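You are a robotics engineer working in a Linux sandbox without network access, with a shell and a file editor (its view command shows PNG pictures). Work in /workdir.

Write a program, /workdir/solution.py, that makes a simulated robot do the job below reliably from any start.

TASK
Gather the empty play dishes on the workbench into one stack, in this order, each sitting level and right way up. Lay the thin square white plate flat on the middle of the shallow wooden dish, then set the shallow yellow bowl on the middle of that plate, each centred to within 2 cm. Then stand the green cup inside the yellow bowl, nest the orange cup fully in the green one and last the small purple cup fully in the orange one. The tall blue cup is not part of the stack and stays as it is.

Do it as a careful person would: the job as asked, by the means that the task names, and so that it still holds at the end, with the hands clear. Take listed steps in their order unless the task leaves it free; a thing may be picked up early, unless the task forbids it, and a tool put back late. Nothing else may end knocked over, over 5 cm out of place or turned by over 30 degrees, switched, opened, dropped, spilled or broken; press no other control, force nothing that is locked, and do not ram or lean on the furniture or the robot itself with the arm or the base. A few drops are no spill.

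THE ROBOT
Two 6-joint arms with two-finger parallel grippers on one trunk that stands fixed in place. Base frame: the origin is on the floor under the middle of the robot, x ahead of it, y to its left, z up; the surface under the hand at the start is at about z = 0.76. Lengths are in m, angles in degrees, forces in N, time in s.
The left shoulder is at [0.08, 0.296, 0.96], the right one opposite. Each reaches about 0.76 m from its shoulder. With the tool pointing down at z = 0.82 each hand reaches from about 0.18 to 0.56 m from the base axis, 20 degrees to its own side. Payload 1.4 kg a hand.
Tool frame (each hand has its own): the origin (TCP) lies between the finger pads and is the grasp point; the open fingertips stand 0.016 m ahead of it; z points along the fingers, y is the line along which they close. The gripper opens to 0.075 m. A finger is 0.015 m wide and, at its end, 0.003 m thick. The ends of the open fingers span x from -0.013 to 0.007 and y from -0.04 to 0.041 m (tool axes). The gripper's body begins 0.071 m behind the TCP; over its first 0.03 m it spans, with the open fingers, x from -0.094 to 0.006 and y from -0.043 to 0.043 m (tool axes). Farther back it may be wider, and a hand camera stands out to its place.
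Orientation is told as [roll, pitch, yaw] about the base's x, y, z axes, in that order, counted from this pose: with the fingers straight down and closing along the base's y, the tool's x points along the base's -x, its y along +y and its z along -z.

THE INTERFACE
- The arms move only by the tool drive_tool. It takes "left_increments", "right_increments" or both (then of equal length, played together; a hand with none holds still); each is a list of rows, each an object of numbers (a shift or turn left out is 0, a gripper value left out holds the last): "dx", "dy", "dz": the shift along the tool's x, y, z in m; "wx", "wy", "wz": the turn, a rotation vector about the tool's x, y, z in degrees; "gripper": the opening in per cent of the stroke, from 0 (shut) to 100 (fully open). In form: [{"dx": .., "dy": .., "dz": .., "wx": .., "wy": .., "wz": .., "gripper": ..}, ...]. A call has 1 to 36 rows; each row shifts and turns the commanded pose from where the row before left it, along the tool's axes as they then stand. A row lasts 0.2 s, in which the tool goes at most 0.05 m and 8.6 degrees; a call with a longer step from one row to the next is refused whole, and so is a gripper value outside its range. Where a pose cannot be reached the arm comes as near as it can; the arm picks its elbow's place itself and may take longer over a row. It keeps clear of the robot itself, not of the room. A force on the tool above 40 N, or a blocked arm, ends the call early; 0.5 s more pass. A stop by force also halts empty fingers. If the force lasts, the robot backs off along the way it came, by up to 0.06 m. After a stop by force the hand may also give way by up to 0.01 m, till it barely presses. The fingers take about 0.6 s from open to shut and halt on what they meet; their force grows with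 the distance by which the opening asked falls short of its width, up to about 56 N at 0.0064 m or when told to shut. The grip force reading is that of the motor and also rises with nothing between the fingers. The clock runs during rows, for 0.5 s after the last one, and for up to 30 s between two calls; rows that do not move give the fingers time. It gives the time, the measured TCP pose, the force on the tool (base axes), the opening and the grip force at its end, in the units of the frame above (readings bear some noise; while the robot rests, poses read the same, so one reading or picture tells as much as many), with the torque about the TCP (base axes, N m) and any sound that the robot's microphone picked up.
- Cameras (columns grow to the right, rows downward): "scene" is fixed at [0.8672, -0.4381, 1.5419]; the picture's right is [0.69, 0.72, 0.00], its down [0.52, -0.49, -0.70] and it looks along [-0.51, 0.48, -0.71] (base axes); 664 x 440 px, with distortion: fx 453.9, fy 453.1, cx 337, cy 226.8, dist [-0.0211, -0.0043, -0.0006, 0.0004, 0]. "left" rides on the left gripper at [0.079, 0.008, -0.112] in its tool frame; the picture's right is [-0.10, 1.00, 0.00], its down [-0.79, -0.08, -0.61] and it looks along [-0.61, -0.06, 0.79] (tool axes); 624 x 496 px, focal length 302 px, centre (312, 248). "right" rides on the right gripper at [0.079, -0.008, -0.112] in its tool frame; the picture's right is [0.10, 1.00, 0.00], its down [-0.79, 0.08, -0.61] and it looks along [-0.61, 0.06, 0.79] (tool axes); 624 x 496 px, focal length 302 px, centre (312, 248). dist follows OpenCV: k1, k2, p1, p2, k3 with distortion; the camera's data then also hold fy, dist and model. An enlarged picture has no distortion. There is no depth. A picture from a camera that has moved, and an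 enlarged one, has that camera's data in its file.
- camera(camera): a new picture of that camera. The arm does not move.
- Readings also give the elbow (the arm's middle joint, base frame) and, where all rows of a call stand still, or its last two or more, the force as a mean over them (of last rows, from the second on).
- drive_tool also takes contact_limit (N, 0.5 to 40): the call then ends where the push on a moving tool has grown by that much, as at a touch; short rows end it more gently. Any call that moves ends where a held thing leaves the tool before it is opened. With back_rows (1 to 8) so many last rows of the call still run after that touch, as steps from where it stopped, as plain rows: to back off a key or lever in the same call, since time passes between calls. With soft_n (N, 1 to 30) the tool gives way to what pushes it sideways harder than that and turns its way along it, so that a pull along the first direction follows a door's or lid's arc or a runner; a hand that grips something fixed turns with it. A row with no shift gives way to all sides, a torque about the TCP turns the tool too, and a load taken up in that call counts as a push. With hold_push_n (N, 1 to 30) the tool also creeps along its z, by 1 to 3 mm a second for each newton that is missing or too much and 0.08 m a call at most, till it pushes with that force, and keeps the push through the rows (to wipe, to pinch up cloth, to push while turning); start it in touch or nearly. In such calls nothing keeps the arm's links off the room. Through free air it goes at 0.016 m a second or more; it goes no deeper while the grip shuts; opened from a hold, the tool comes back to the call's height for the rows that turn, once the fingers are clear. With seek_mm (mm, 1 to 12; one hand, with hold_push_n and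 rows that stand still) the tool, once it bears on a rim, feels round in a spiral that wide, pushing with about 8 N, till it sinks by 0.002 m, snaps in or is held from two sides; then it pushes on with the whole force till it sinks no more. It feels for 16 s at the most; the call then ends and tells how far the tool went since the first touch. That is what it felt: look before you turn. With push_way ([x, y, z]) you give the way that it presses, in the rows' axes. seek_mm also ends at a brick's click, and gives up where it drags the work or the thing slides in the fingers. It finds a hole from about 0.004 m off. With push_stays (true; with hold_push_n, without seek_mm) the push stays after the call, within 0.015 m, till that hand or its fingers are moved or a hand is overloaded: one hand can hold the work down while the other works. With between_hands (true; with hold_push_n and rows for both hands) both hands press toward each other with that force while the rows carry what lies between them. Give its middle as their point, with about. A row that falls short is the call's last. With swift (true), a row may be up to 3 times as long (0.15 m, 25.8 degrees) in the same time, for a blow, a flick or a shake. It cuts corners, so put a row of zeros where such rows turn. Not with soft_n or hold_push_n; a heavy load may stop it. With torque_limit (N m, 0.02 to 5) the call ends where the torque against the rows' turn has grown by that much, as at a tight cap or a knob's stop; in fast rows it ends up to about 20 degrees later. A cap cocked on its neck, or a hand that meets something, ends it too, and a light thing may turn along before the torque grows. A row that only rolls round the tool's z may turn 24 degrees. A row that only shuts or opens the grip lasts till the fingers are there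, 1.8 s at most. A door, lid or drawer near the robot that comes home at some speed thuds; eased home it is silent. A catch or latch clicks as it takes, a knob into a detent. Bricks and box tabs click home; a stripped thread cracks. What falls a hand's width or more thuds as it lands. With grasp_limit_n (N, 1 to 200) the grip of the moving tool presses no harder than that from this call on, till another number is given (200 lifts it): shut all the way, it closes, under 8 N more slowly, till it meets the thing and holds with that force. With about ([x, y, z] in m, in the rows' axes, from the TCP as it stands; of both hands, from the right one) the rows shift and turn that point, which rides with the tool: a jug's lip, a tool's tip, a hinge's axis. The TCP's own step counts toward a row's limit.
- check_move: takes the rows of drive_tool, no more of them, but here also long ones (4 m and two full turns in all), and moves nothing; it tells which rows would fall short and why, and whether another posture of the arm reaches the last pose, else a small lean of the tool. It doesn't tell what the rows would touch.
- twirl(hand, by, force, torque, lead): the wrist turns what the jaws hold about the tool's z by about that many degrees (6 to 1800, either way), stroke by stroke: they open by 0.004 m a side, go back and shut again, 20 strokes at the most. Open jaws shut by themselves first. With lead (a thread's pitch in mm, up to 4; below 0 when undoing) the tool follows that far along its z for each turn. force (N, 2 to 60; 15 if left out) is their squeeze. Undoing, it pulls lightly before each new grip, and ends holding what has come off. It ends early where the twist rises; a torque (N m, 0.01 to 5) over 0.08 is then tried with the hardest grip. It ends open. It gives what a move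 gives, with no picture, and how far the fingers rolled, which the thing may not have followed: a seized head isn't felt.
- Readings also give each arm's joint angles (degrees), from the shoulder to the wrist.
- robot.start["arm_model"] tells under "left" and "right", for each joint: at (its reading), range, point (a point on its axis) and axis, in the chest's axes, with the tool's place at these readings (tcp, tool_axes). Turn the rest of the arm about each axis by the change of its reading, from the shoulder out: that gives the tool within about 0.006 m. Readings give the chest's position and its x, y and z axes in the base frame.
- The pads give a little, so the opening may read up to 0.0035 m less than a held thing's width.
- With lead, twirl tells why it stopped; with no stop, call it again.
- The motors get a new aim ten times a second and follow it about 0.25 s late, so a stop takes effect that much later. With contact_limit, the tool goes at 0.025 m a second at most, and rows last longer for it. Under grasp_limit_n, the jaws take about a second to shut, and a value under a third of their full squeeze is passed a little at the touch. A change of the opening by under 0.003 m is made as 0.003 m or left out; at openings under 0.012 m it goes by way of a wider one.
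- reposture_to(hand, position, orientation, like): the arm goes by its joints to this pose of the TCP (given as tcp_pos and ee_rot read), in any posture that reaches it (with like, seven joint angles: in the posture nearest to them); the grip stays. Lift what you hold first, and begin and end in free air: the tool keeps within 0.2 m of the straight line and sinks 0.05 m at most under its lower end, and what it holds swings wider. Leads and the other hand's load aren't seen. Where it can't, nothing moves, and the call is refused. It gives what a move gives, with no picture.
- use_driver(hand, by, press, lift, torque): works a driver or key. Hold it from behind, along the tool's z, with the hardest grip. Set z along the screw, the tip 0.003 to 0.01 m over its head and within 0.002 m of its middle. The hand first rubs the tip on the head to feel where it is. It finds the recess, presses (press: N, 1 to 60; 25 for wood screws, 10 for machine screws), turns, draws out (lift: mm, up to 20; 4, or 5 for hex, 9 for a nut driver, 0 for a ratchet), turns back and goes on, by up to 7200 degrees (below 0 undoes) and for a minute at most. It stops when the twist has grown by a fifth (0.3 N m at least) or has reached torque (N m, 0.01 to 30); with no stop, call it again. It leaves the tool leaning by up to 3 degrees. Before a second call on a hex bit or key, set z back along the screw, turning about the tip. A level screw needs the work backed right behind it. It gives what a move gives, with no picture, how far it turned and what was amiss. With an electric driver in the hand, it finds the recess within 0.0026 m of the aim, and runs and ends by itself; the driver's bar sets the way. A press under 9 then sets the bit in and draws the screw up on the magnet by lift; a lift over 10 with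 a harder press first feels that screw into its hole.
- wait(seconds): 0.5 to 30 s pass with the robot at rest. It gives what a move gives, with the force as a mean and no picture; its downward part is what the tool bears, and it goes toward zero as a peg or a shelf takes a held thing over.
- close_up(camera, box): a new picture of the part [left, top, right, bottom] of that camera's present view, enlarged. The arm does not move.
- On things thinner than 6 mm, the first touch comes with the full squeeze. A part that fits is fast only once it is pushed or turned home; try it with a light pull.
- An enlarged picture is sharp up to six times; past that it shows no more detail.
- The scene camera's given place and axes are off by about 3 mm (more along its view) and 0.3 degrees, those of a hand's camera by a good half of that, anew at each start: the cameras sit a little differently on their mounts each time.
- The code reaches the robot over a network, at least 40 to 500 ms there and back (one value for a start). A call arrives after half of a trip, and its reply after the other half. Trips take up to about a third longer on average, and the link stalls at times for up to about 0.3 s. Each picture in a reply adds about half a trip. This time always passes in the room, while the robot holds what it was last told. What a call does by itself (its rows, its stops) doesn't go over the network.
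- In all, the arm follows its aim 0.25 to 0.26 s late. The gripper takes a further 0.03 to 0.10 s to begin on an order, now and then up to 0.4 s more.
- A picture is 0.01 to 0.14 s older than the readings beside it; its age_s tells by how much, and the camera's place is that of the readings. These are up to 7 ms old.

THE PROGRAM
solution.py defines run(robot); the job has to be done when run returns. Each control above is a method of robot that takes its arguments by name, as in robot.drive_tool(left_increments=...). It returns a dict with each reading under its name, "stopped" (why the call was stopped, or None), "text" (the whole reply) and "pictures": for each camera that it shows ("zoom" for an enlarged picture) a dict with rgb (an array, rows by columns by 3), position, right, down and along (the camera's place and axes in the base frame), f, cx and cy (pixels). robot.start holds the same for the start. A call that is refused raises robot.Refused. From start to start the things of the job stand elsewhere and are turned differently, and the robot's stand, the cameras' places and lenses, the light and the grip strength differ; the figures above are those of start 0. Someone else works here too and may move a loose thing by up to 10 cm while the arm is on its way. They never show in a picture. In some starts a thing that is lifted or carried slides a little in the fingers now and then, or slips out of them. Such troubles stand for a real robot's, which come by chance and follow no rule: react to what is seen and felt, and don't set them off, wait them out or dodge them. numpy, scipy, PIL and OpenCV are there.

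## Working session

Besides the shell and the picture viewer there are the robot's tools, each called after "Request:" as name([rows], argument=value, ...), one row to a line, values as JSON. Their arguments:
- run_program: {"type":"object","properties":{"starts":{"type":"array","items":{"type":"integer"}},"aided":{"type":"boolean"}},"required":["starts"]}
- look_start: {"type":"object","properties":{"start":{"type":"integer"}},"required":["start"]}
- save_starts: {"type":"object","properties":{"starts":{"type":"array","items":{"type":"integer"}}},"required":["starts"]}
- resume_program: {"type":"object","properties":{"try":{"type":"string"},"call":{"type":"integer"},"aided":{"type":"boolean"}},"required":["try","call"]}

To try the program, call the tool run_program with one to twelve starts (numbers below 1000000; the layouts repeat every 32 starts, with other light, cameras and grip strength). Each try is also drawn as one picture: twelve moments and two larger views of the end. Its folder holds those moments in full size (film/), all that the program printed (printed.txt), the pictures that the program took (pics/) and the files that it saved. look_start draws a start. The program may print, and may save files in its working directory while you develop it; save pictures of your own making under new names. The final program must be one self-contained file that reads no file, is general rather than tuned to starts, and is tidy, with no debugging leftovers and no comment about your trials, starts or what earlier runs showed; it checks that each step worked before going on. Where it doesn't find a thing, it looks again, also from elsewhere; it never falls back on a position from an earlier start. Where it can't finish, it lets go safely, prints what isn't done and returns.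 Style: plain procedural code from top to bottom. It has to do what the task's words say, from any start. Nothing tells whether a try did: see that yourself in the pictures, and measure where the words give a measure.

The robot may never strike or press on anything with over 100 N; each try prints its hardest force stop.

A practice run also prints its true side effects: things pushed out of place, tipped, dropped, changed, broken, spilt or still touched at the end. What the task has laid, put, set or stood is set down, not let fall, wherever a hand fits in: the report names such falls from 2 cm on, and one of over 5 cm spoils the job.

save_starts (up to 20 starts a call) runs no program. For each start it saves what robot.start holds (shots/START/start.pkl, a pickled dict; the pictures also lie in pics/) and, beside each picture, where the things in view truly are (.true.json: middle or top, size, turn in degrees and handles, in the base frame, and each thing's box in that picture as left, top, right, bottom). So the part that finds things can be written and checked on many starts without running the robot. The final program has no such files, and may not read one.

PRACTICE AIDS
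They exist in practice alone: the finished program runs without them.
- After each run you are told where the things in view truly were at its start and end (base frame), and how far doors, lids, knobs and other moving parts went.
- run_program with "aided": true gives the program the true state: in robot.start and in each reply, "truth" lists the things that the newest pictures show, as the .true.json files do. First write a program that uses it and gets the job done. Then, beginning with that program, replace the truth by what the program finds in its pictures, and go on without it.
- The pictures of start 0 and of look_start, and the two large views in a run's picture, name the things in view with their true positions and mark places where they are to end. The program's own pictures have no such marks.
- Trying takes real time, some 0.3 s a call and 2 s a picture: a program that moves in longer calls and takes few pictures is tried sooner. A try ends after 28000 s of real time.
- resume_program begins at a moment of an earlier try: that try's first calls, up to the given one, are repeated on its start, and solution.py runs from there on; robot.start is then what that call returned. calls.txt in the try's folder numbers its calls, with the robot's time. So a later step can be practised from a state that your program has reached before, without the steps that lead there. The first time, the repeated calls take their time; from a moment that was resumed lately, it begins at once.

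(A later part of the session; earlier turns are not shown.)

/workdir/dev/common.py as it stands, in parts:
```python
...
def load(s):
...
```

View /workdir/dev/scene0.png

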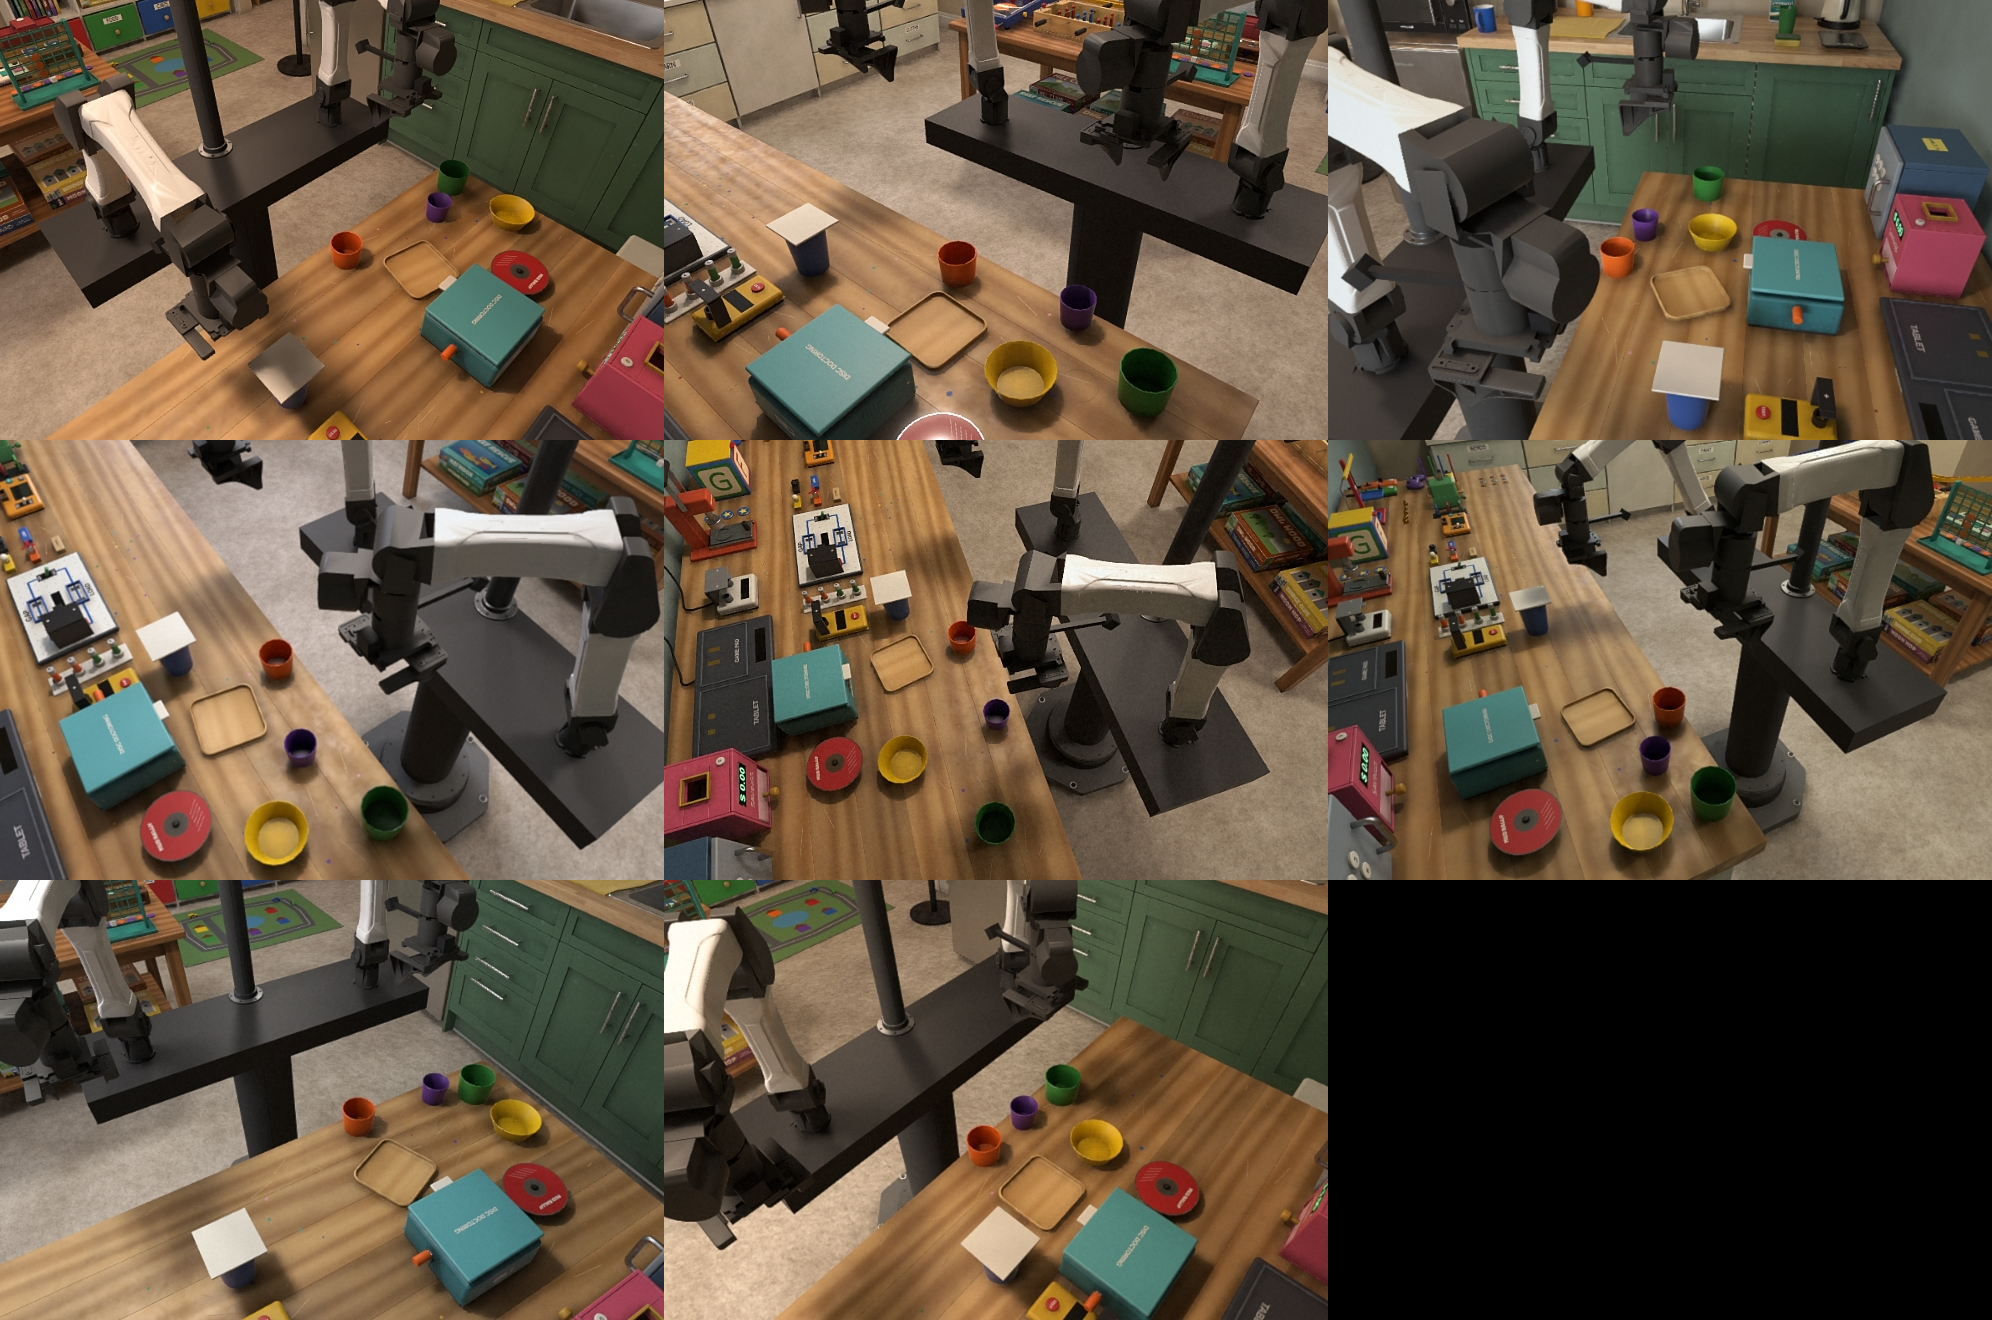

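View /workdir/dev/scene1.png

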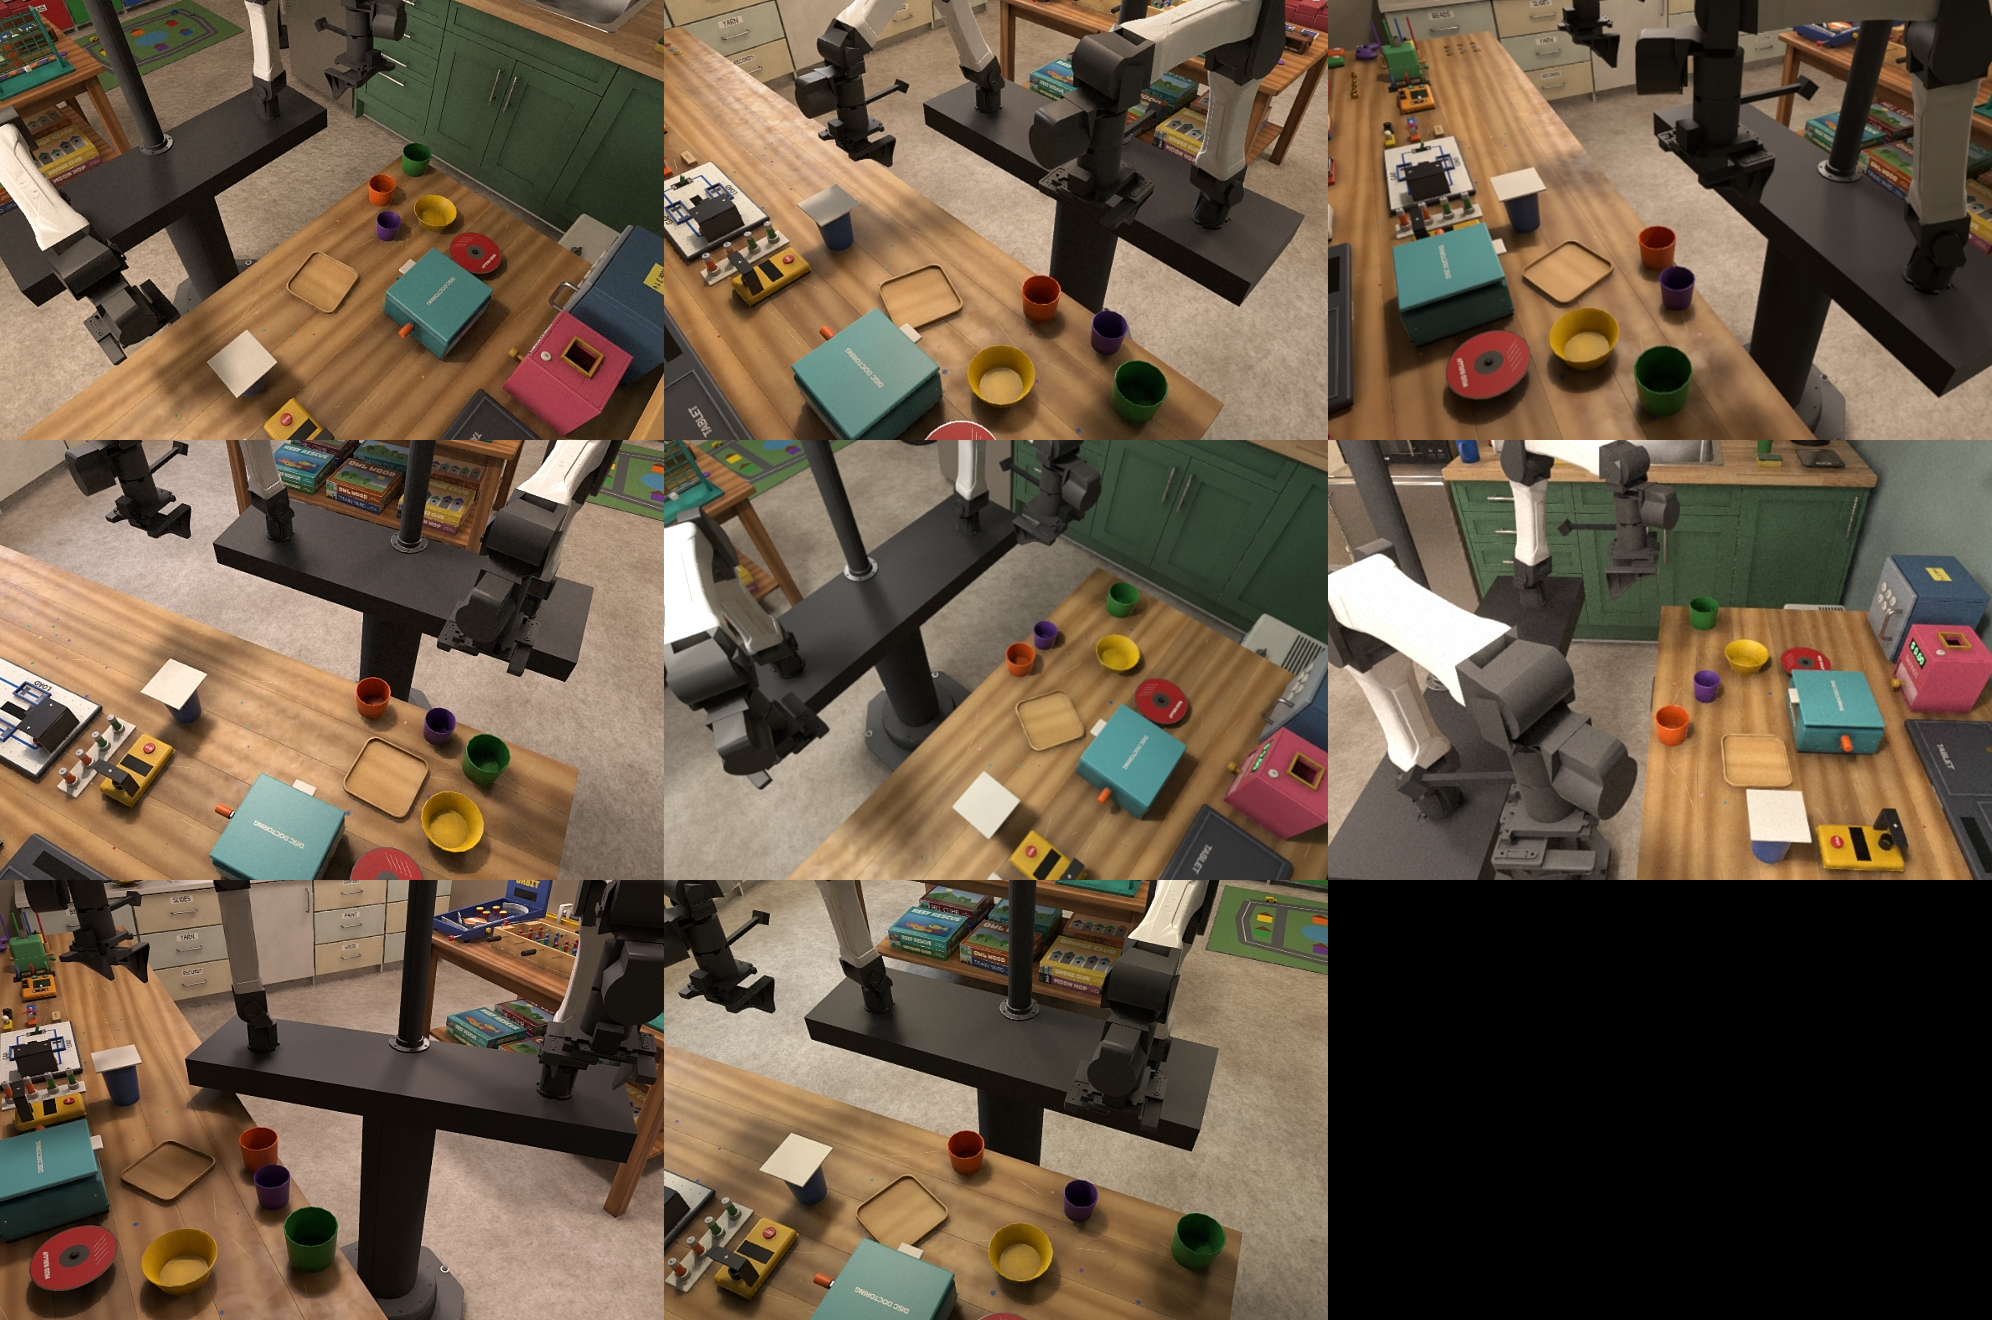

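View /workdir/dev/scene2.png

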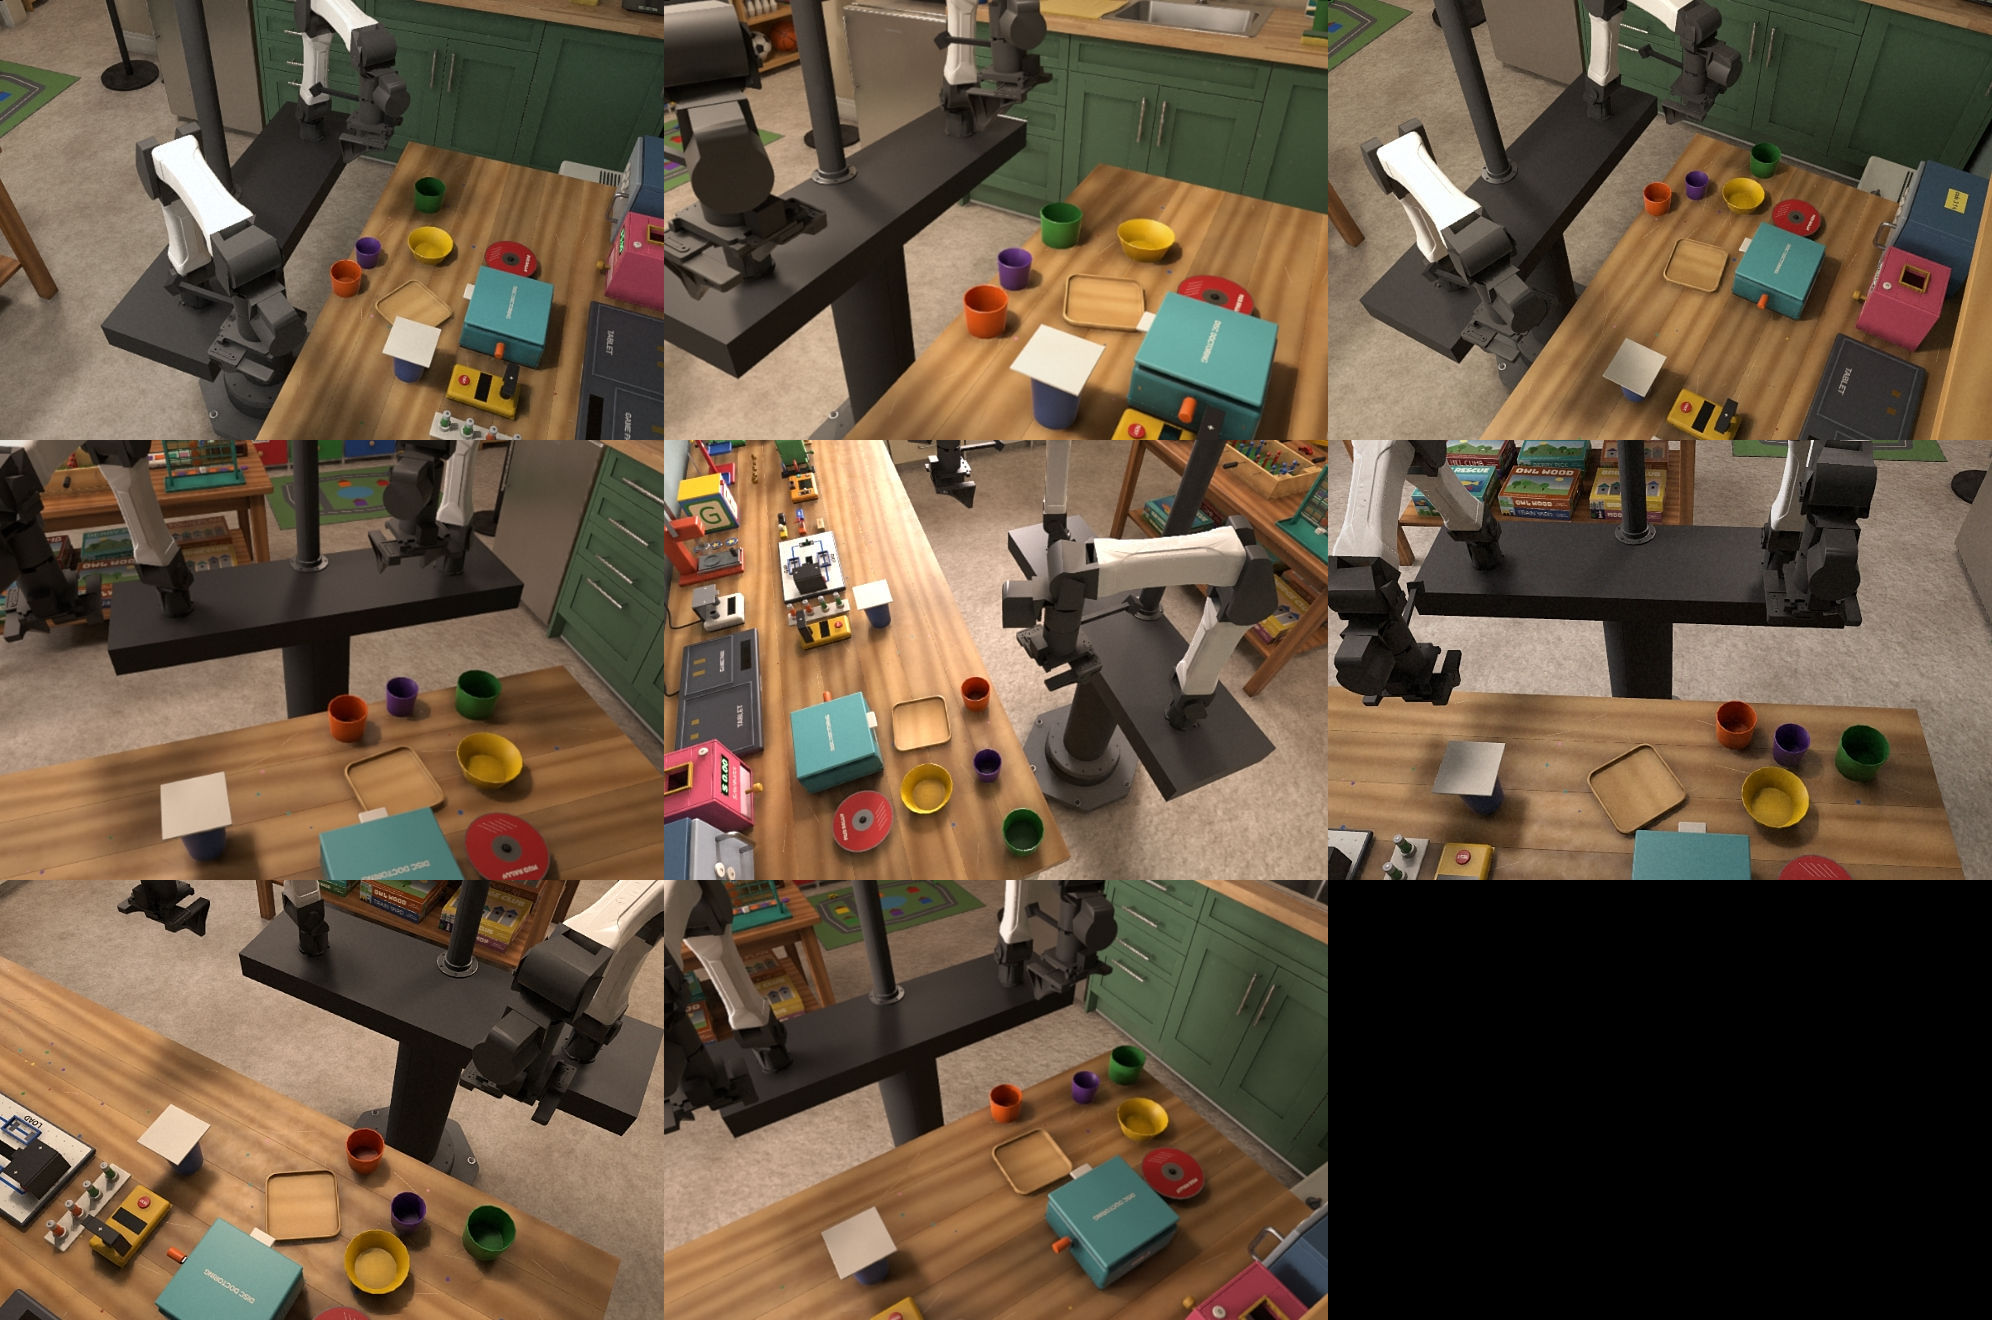

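View /workdir/dev/scene3.png

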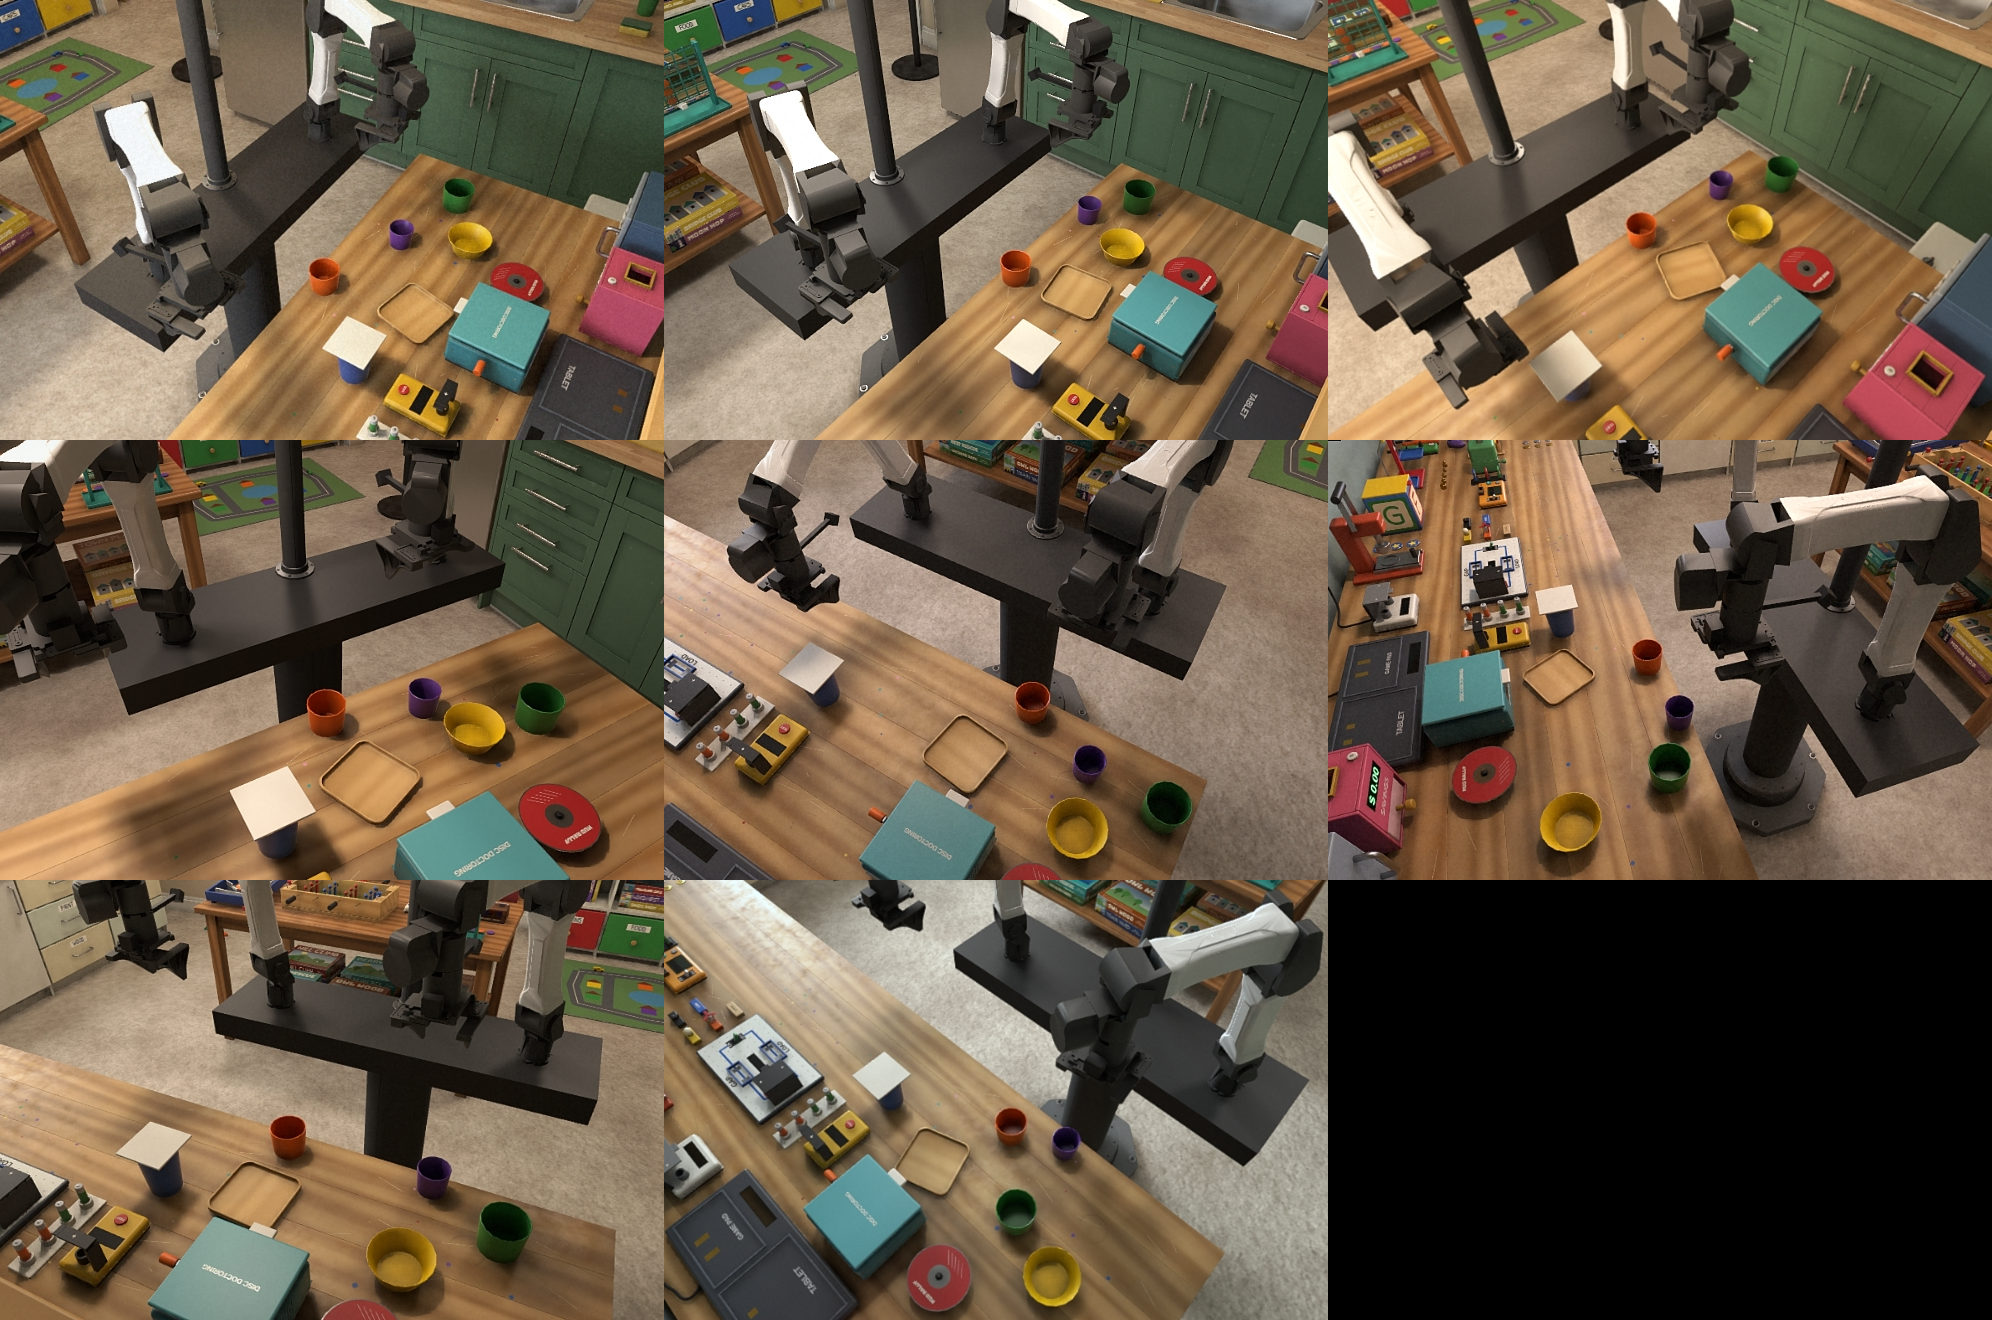

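```bash
cd /workdir; ls
```

```text
dev
pics
shots
start0
```

```bash
cd /workdir; cat > dev/lib0.py <<'E'
import numpy as np, cv2, pickle, time
from scipy.spatial.transform import Rotation as Rot
R0=np.diag([-1.,1.,-1.])
def pose(r,h):
    return np.array(r[h+'_tcp_pos'],float), Rot.from_euler('xyz',r[h+'_ee_rot'],degrees=True).as_matrix()@R0
def rows_to(p0,Ra,p1,Rb,step=0.03,ang=6,grip=None):
    rv=Rot.from_matrix(Ra.T@Rb).as_rotvec()
    n=int(max(1,np.ceil(np.linalg.norm(p1-p0)/step),np.ceil(np.degrees(np.linalg.norm(rv))/ang)))
    rows=[];R=Ra
    for i in range(n):
        d=R.T@(p1-p0)/n; w=np.degrees(rv)/n
        row=dict(dx=d[0],dy=d[1],dz=d[2],wx=w[0],wy=w[1],wz=w[2])
        if grip is not None: row['gripper']=grip
        rows.append({k:float(v) for k,v in row.items()})
        R=R@Rot.from_rotvec(rv/n).as_matrix()
    return rows
def project(c,P):
    P=np.atleast_2d(P)-c['position']
    z=P@c['along']; x=P@c['right']/z; y=P@c['down']/z
    if 'dist' in c:
        k1,k2,p1,p2,k3=c['dist']; r2=x*x+y*y; g=1+k1*r2+k2*r2*r2+k3*r2**3
        x,y=x*g+2*p1*x*y+p2*(r2+2*x*x), y*g+p1*(r2+2*y*y)+2*p2*x*y
    return np.stack([c['cx']+c['f']*x,c['cy']+c.get('fy',c['f'])*y],1)
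NAMES={'art tile':'plate','coin dish':'dish','bubble trough':'bowl','big nesting cup':'green','middle nesting cup':'orange','small nesting cup':'purple','plastic cup':'blue'}
E
cat dev/lib0.py > solution.py; cat >> solution.py <<'E'
def run(robot):
    s=robot.start
    print(type(s['truth']), str(s['truth'])[:600])
    log=[]
    sc=s['pictures']['scene']
    T={'plate':(0.55,-0.25,0.83),'dish':(0.529,0.137,0.766),'bowl':(0.577,0.416,0.781),'green':(0.402,0.419,0.79),'orange':(0.393,0.041,0.788),'purple':(0.445,0.303,0.786)}
    for k,p in T.items():
        u,v=project(sc,np.array(p))[0]
        r=robot.close_up(camera='scene',box=[int(u-55),int(v-45),int(u+55),int(v+45)])
        print(k,r['text'][:300],{a:(b if a!='rgb' else b.shape) for a,b in r['pictures']['zoom'].items()})
        log.append((k,r))
    r=s
    cmd={h:pose(s,h) for h in ('left','right')}
    def go(h,p,R,grip=None,**kw):
        rows=rows_to(*cmd[h],np.array(p),R,grip=grip)
        t=time.time()
        r=robot.drive_tool(**{h+'_increments':rows},**kw)
        cmd[h]=(np.array(p),R)
        q,Q=pose(r,h)
        print(h,'want',p,'err mm',np.round((q-p)*1000,1),'rot',np.round(Rot.from_matrix(Q@R.T).as_rotvec(degrees=True),1),r['stopped'],list(r['pictures']),r['clock'],r[h+'_contact_force'],round(time.time()-t,1))
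        log.append((h,r))
        return r
    r=go('left',[0.40,0.36,0.95],R0)
    print(r['text'])
    r=go('left',[0.40,0.36,0.95],R0)
    r=go('left',[0.40,0.36,0.95],R0)
    r=go('left',[0.40,0.36,0.952],R0)
    r=go('left',[0.40,0.36,0.954],R0)
    r=go('left',[0.40,0.36,0.956],R0)
    r=go('left',[0.402,0.36,0.956],R0)
    r=go('left',[0.404,0.36,0.956],R0)
    r=go('left',[0.404,0.362,0.956],R0)
    r=go('left',[0.404,0.364,0.956],R0)
    Rt=Rot.from_euler('y',-30,degrees=True).as_matrix()@R0
    r=go('left',[0.42,0.36,0.90],Rt)
    r=go('left',[0.52,0.40,0.88],Rt)
    r=go('left',[0.45,0.15,0.90],Rt,grip=0)
    r=go('right',[0.42,-0.3,0.98],R0)
    Rh=Rot.from_euler('z',30,degrees=True).as_matrix()@Rot.from_euler('y',-90,degrees=True).as_matrix()@R0@Rot.from_euler('z',90,degrees=True).as_matrix()
    r=go('right',[0.55,-0.15,1.0],Rh)
    print(r['text'])
    def shot(h,r):
        p,R=pose(r,h)
        u,v=project(sc,p-0.06*R[:,2])[0]
        z=robot.close_up(camera='scene',box=[int(max(0,u-110)),int(max(0,v-90)),int(min(664,u+110)),int(min(440,v+90))])
        log.append(('grip',z))
    shot('right',r)
    r=go('right',[0.55,-0.15,1.0],Rh@Rot.from_euler('z',-90,degrees=True).as_matrix())
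    shot('right',r)
    r=go('right',[0.55,-0.15,1.0],Rh@Rot.from_euler('z',-180,degrees=True).as_matrix(),grip=10)
    shot('right',r)
    pickle.dump(log,open('log.pkl','wb'))
E
```

```text
(no output)
```

Request:
run_program(starts=[0], aided=true)

```text
start 0: the program ran to its end; ended at 33 s after 26 calls; force stops 0; side effects: none; picture: runs/003_start0/film.png
truly, at the start (base frame, m): art tile middle [0.55, -0.25, 0.862], turned 90.0 degrees; coin dish middle [0.529, 0.137, 0.766], turned 78.0 degrees; bubble trough middle [0.577, 0.416, 0.781], turned 52.0 degrees; big nesting cup middle [0.402, 0.419, 0.79], turned 53.0 degrees; bubble cup top [0.577, 0.416, 0.764], turned 52.0 degrees; middle nesting cup middle [0.393, 0.041, 0.788], turned 172.0 degrees; nest cup top [0.402, 0.419, 0.764], turned 53.0 degrees; small nesting cup middle [0.445, 0.303, 0.786], turned 153.0 degrees; nest cup top [0.393, 0.041, 0.764], turned 172.0 degrees; plastic cup middle [0.55, -0.25, 0.81], turned 90.0 degrees; cell tester test button middle [0.66, -0.25, 0.789], slid to -0.0 (shut 0.0, open 0.003); rechargeable cell middle [0.689, -0.345, 0.791], turned -90.0 degrees; cell tester middle [0.7, -0.25, 0.798], turned -90.0 degrees; cell rack middle [0.71, -0.345, 0.769], turned -90.0 degrees; cell tester contact flap middle [0.74, -0.25, 0.84], turned to -0.0 degrees (shut 0.0, open 115.0); rechargeable cell middle [0.731, -0.345, 0.791], turned -90.0 degrees
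truly, at the end (base frame, m): art tile middle [0.55, -0.25, 0.862], turned 90.0 degrees; coin dish middle [0.529, 0.137, 0.766], turned 78.0 degrees; bubble trough middle [0.577, 0.416, 0.781], turned 52.0 degrees; big nesting cup middle [0.402, 0.419, 0.79], turned 53.0 degrees; bubble cup top [0.577, 0.416, 0.764], turned 52.0 degrees; middle nesting cup middle [0.393, 0.041, 0.788], turned 172.0 degrees; nest cup top [0.402, 0.419, 0.764], turned 53.0 degrees; small nesting cup middle [0.445, 0.303, 0.786], turned 153.0 degrees; nest cup top [0.393, 0.041, 0.764], turned 172.0 degrees; plastic cup middle [0.55, -0.25, 0.81], turned 90.0 degrees; cell tester test button middle [0.66, -0.25, 0.789], slid to -0.0 (shut 0.0, open 0.003); cell tester contact flap middle [0.74, -0.25, 0.84], turned to -0.0 degrees (shut 0.0, open 115.0); disc polisher crank middle [0.71, -0.015, 0.822], turned to 0.0 degrees (shut 0.0, open 360.0); cell tester middle [0.7, -0.25, 0.798], turned -90.0 degrees; disc polisher lid middle [0.706, 0.086, 0.849], turned to -0.0 degrees (shut 0.0, open 100.0); disc polisher middle [0.71, 0.086, 0.801], turned -90.0 degrees
truly, parts that move: cell tester test button slides from 0 (shut) to 3 (open) mm: -0 at the start, -0 to -0 on the way, -0 at the end; cell tester contact flap turns from 0 (shut) to 115 (open) degrees: -0 at the start, -0 to -0 on the way, -0 at the end; orange bench drawer slides from 0 (shut) to 400 (open) mm: 0 at the start, 0 to 0 on the way, 0 at the end; disc polisher lid turns from 0 (shut) to 100 (open) degrees: -0 at the start, -0 to -0 on the way, -0 at the end; disc polisher crank turns from 0 (shut) to 360 (open) degrees: 0 at the start, 0 to 0 on the way, 0 at the end
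eft want [0.4, 0.36, 0.95] err mm [-3.2 -1.2  1.3] rot [0.  0.  0.2] None [] 4.9 [-5.4, -1.2, -0.6] 1.2
left want [0.4, 0.36, 0.95] err mm [-3.2 -1.1  1.3] rot [0.  0.  0.2] None [] 5.8 [-4.6, -0.6, -1.7] 1.2
left want [0.4, 0.36, 0.952] err mm [-1.6 -0.9  0.9] rot [ 0.1 -0.4  0.2] None [] 6.8 [-4.6, -1.5, -1.8] 1.4
left want [0.4, 0.36, 0.954] err mm [-1.1 -0.8  1.2] rot [ 0.1 -0.3  0.1] None [] 7.7 [-4.3, -0.9, -1.5] 1.2
left want [0.4, 0.36, 0.956] err mm [-0.1 -0.4  0.7] rot [ 0.1 -0.4  0.2] None [] 8.7 [-2.4, -1.3, -1.7] 1.2
left want [0.402, 0.36, 0.956] err mm [-1.6 -0.5  1.2] rot [ 0.1 -0.4  0.1] None [] 9.6 [-5.2, -1.1, -2.4] 1.2
left want [0.404, 0.36, 0.956] err mm [-1.4 -0.7  0.3] rot [ 0.1 -0.5  0.1] None [] 10.5 [-5.6, -1.2, -2.6] 1.1
left want [0.404, 0.362, 0.956] err mm [-1.1 -1.6  1.6] rot [ 0.1 -0.5  0.1] None [] 11.6 [-4.9, -2.3, -1.5] 1.2
left want [0.404, 0.364, 0.956] err mm [-0.5 -2.3  0.7] rot [ 0.1 -0.4  0.1] None [] 12.5 [-4.6, -1.0, -2.2] 1.4
left want [0.42, 0.36, 0.9] err mm [-0.4  0.6 -2.6] rot [0.3 0.4 0. ] None [] 14.2 [5.0, -0.1, -0.2] 2.2
left want [0.52, 0.4, 0.88] err mm [-3.1 -1.4  1.9] rot [ 0.3 -0.5  0.3] None [] 15.8 [-7.4, -2.2, -0.6] 1.9
left want [0.45, 0.15, 0.9] err mm [-1.3 -0.2 -2.6] rot [ 0.   0.4 -0.2] None [] 18.4 [-2.2, 2.5, -2.0] 3.1
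right want [0.42, -0.3, 0.98] err mm [-1.2  2.6  2.3] rot [ 0.3 -0.7  0.4] None [] 19.9 [-1.0, 0.6, -1.5] 2.1
right want [0.55, -0.15, 1.0] err mm [ 1.3 -1.5  5.4] rot [ 0.  -0.8  0.1] None [] 24.2 [0.7, -1.7, 4.5] 5.3
clock: 24.2
left_tcp_pos: [0.4488, 0.1494, 0.8978]
left_ee_rot: [-0.1, -29.6, -0.2]
left_contact_force: [-0.3, 0.7, -0.8]
left_ft_torque: [-0.03, -0.01, -0.04]
left_opening: 0.0
left_gripper_force: 40.9
left_joint angles: [23.5, 18.3, 0.0, 104.1, 30.0, 101.2, 20.5]
left_elbow: [0.154, 0.259, 1.211]
right_tcp_pos: [0.5513, -0.1515, 1.0054]
right_ee_rot: [90.7, -0.4, -59.9]
right_contact_force: [0.7, -1.7, 4.5]
right_ft_torque: [-0.09, 0.12, 0.08]
right_opening: 0.075
right_gripper_force: 0.1
right_joint angles: [4.2, 26.0, 0.0, 128.1, -64.9, 64.2, 89.9]
right_elbow: [0.1949, -0.29, 1.197]
right joints allow a turn about the tool's z of: [20.0, -200.0]
chest position: [0.0, 0.0, 0.9599]
chest axes: [[1.0, 0.0, 0.0], [0.0, 1.0, 0.0], [0.0, 0.0, 1.0]]
right want [0.55, -0.15, 1.0] err mm [ 1.9 -0.2 -4.5] rot [0.3 0.4 0.2] None [] 28.3 [4.3, 0.2, -2.1] 4.7
right want [0.55, -0.15, 1.0] err mm [ 1.6 -0.9  4.7] rot [ 0.5 -0.1  0.1] None [] 32.4 [-0.1, -1.1, 1.5] 4.9
```

```bash
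cd /workdir/runs/003_start0; ls . pics; head -30 printed.txt | cut -c1-700; cat calls.txt | cut -c1-200 | head -30; cd /workdir/dev; python3 -c "
import pickle,cv2,numpy as np
L=pickle.load(open('../runs/003_start0/log.pkl','rb'))
z=[r['pictures']['zoom']['rgb'] for k,r in L if 'zoom' in r['pictures']]
print([i.shape for i in z])
cv2.imwrite('z.png',np.vstack([np.hstack(z[:3]),np.hstack(z[3:6])])[...,::-1])
cv2.imwrite('g.png',np.hstack([cv2.resize(i,(660,540)) for i in z[6:]])[...,::-1])
"
```

```text
.:
calls.txt
film
film.png
log.pkl
pics
printed.txt
solution.py

pics:
000_left.json
000_left.png
000_right.json
000_right.png
000_scene.json
000_scene.png
001_zoom.json
001_zoom.png
002_zoom.json
002_zoom.png
003_zoom.json
003_zoom.png
004_zoom.json
004_zoom.png
005_zoom.json
005_zoom.png
006_zoom.json
006_zoom.png
026_zoom.json
026_zoom.png
028_zoom.json
028_zoom.png
031_zoom.json
031_zoom.png
<class 'list'> [{'name': 'art tile', 'centre': [0.55, -0.25, 0.862], 'size': [0.09, 0.09, 0.004], 'yaw': 90.0, 'tilt': 0, 'foot_top_z': [0.86, 0.864]}, {'name': 'coin dish', 'centre': [0.529, 0.137, 0.766], 'size': [0.13, 0.13, 0.012], 'yaw': 78.0, 'tilt': 0, 'foot_top_z': [0.76, 0.772]}, {'name': 'bubble trough', 'centre': [0.577, 0.416, 0.781], 'size': [0.106, 0.103, 0.041], 'yaw': 52.0, 'tilt': 0, 'foot_top_z': [0.76, 0.801]}, {'name': 'big nesting cup', 'centre': [0.402, 0.419, 0.79], 'size': [0.08, 0.078, 0.06], 'yaw': 53.0, 'tilt': 0, 'foot_top_z': [0.76, 0.82]}, {'name': 'bubble cup', 'top': [0.577, 0
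plate 4.83 times; it has an f, cx and cy of its own {'position': array([ 0.8672, -0.4381,  1.5419]), 'right': array([0.69  , 0.7238, 0.    ]), 'down': array([ 0.5166, -0.4925, -0.7004]), 'along': array([-0.5069,  0.4833, -0.7138]), 'f': 2193.8, 'cx': 575.3, 'cy': -476.4, 'age_s': 0.117, 'rgb': (441, 664, 3)}
dish 4.87 times; it has an f, cx and cy of its own {'position': array([ 0.8672, -0.4381,  1.5419]), 'right': array([0.69  , 0.7238, 0.    ]), 'down': array([ 0.5166, -0.4925, -0.7004]), 'along': array([-0.5069,  0.4833, -0.7138]), 'f': 2212.1, 'cx': -68.5, 'cy': 33.1, 'age_s': 0.117, 'rgb': (441, 664, 3)}
bowl 4.86 times; it has an f, cx and cy of its own {'position': array([ 0.8672, -0.4381,  1.5419]), 'right': array([0.69  , 0.7238, 0.    ]), 'down': array([ 0.5166, -0.4925, -0.7004]), 'along': array([-0.5069,  0.4833, -0.7138]), 'f': 2206.0, 'cx': -502.3, 'cy': 297.1, 'age_s': 0.127, 'rgb': (441, 664, 3)}
green 4.87 times; it has an f, cx and cy of its own {'position': array([ 0.8672, -0.4381,  1.5419]), 'right': array([0.69  , 0.7238, 0.    ]), 'down': array([ 0.5166, -0.4925, -0.7004]), 'along': array([-0.5069,  0.4833, -0.7138]), 'f': 2210.0, 'cx': -224.4, 'cy': 478.5, 'age_s': 0.108, 'rgb': (441, 664, 3)}
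orange 4.88 times; it has an f, cx and cy of its own {'position': array([ 0.8672, -0.4381,  1.5419]), 'right': array([0.69  , 0.7238, 0.    ]), 'down': array([ 0.5166, -0.4925, -0.7004]), 'along': array([-0.5069,  0.4833, -0.7138]), 'f': 2216.2, 'cx': 292.7, 'cy': 121.3, 'age_s': 0.105, 'rgb': (441, 664, 3)}
purple 4.87 times; it has an f, cx and cy of its own {'position': array([ 0.8672, -0.4381,  1.5419]), 'right': array([0.69  , 0.7238, 0.    ]), 'down': array([ 0.5166, -0.4925, -0.7004]), 'along': array([-0.5069,  0.4833, -0.7138]), 'f': 2212.1, 'cx': -151.7, 'cy': 331.5, 'age_s': 0.125, 'rgb': (441, 664, 3)}
left want [0.4, 0.36, 0.95] err mm [-3.3 -1.3  1.2] rot [0.  0.  0.2] None [] 3.9 [-7.6, -2.2, -2.3] 2.6
clock: 3.9
left_tcp_pos: [0.3967, 0.3587, 0.9512]
left_ee_rot: [0.0, 0.0, 0.2]
left_contact_force: [-7.6, -2.2, -2.3]
left_ft_torque: [-0.01, -0.04, 0.07]
left_opening: 0.075
left_gripper_force: 0.1
left_joint angles: [-8.8, 25.3, 0.0, 80.0, 74.6, 90.0, -8.6]
left_elbow: [0.191, 0.3202, 1.1991]
right_tcp_pos: [0.3984, -0.2969, 0.8849]
right_ee_rot: [0.4, -0.4, 0.7]
right_contact_force: [0.6, 0.3, -0.5]
right_ft_torque: [0.04, 0.05, 0.0]
right_opening: 0.075
right_gripper_force: 0.1
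right_joint angles: [0.4, 26.7, 0.0, 93.2, 59.6, 89.6, -0.3]
right_elbow: [0.1992, -0.2989, 1.196]
left joints allow a turn about the tool's z of: [110.0, -130.0]
chest position: [0.0, 0.0, 0.9599]
chest axes: [[1.0, 0.0, 0.0], [0.0, 1.0, 0.0], [0.0, 0.0, 1.0]]
left want [0.4, 0.36, 0.95] err mm [-3.2 -1.2  1.3] rot [0.  0.  0.2] None [] 4.9 [-5.4, -1.2, -0.6] 1.2
left want [0.4, 0.36, 0.95] err mm [-3.2 -1.1  1.3] rot [0.  0.  0.2] None [] 5.8 [-4.6, -0.6, -1.7] 1.2
1 0.2 s close_up
2 0.5 s close_up
3 0.8 s close_up
4 1.2 s close_up
5 1.5 s close_up
6 1.8 s close_up
7 3.9 s drive_tool
8 4.9 s drive_tool
9 5.8 s drive_tool
10 6.8 s drive_tool
11 7.7 s drive_tool
12 8.7 s drive_tool
13 9.6 s drive_tool
14 10.5 s drive_tool
15 11.6 s drive_tool
16 12.5 s drive_tool
17 14.2 s drive_tool
18 15.8 s drive_tool
19 18.4 s drive_tool
20 19.9 s drive_tool
21 24.2 s drive_tool
22 24.5 s close_up
23 28.3 s drive_tool
24 28.6 s close_up
25 32.4 s drive_tool
26 32.6 s close_up
[(441, 664, 3), (441, 664, 3), (441, 664, 3), (441, 664, 3), (441, 664, 3), (441, 664, 3), (441, 664, 3), (441, 664, 3), (441, 664, 3)]
```

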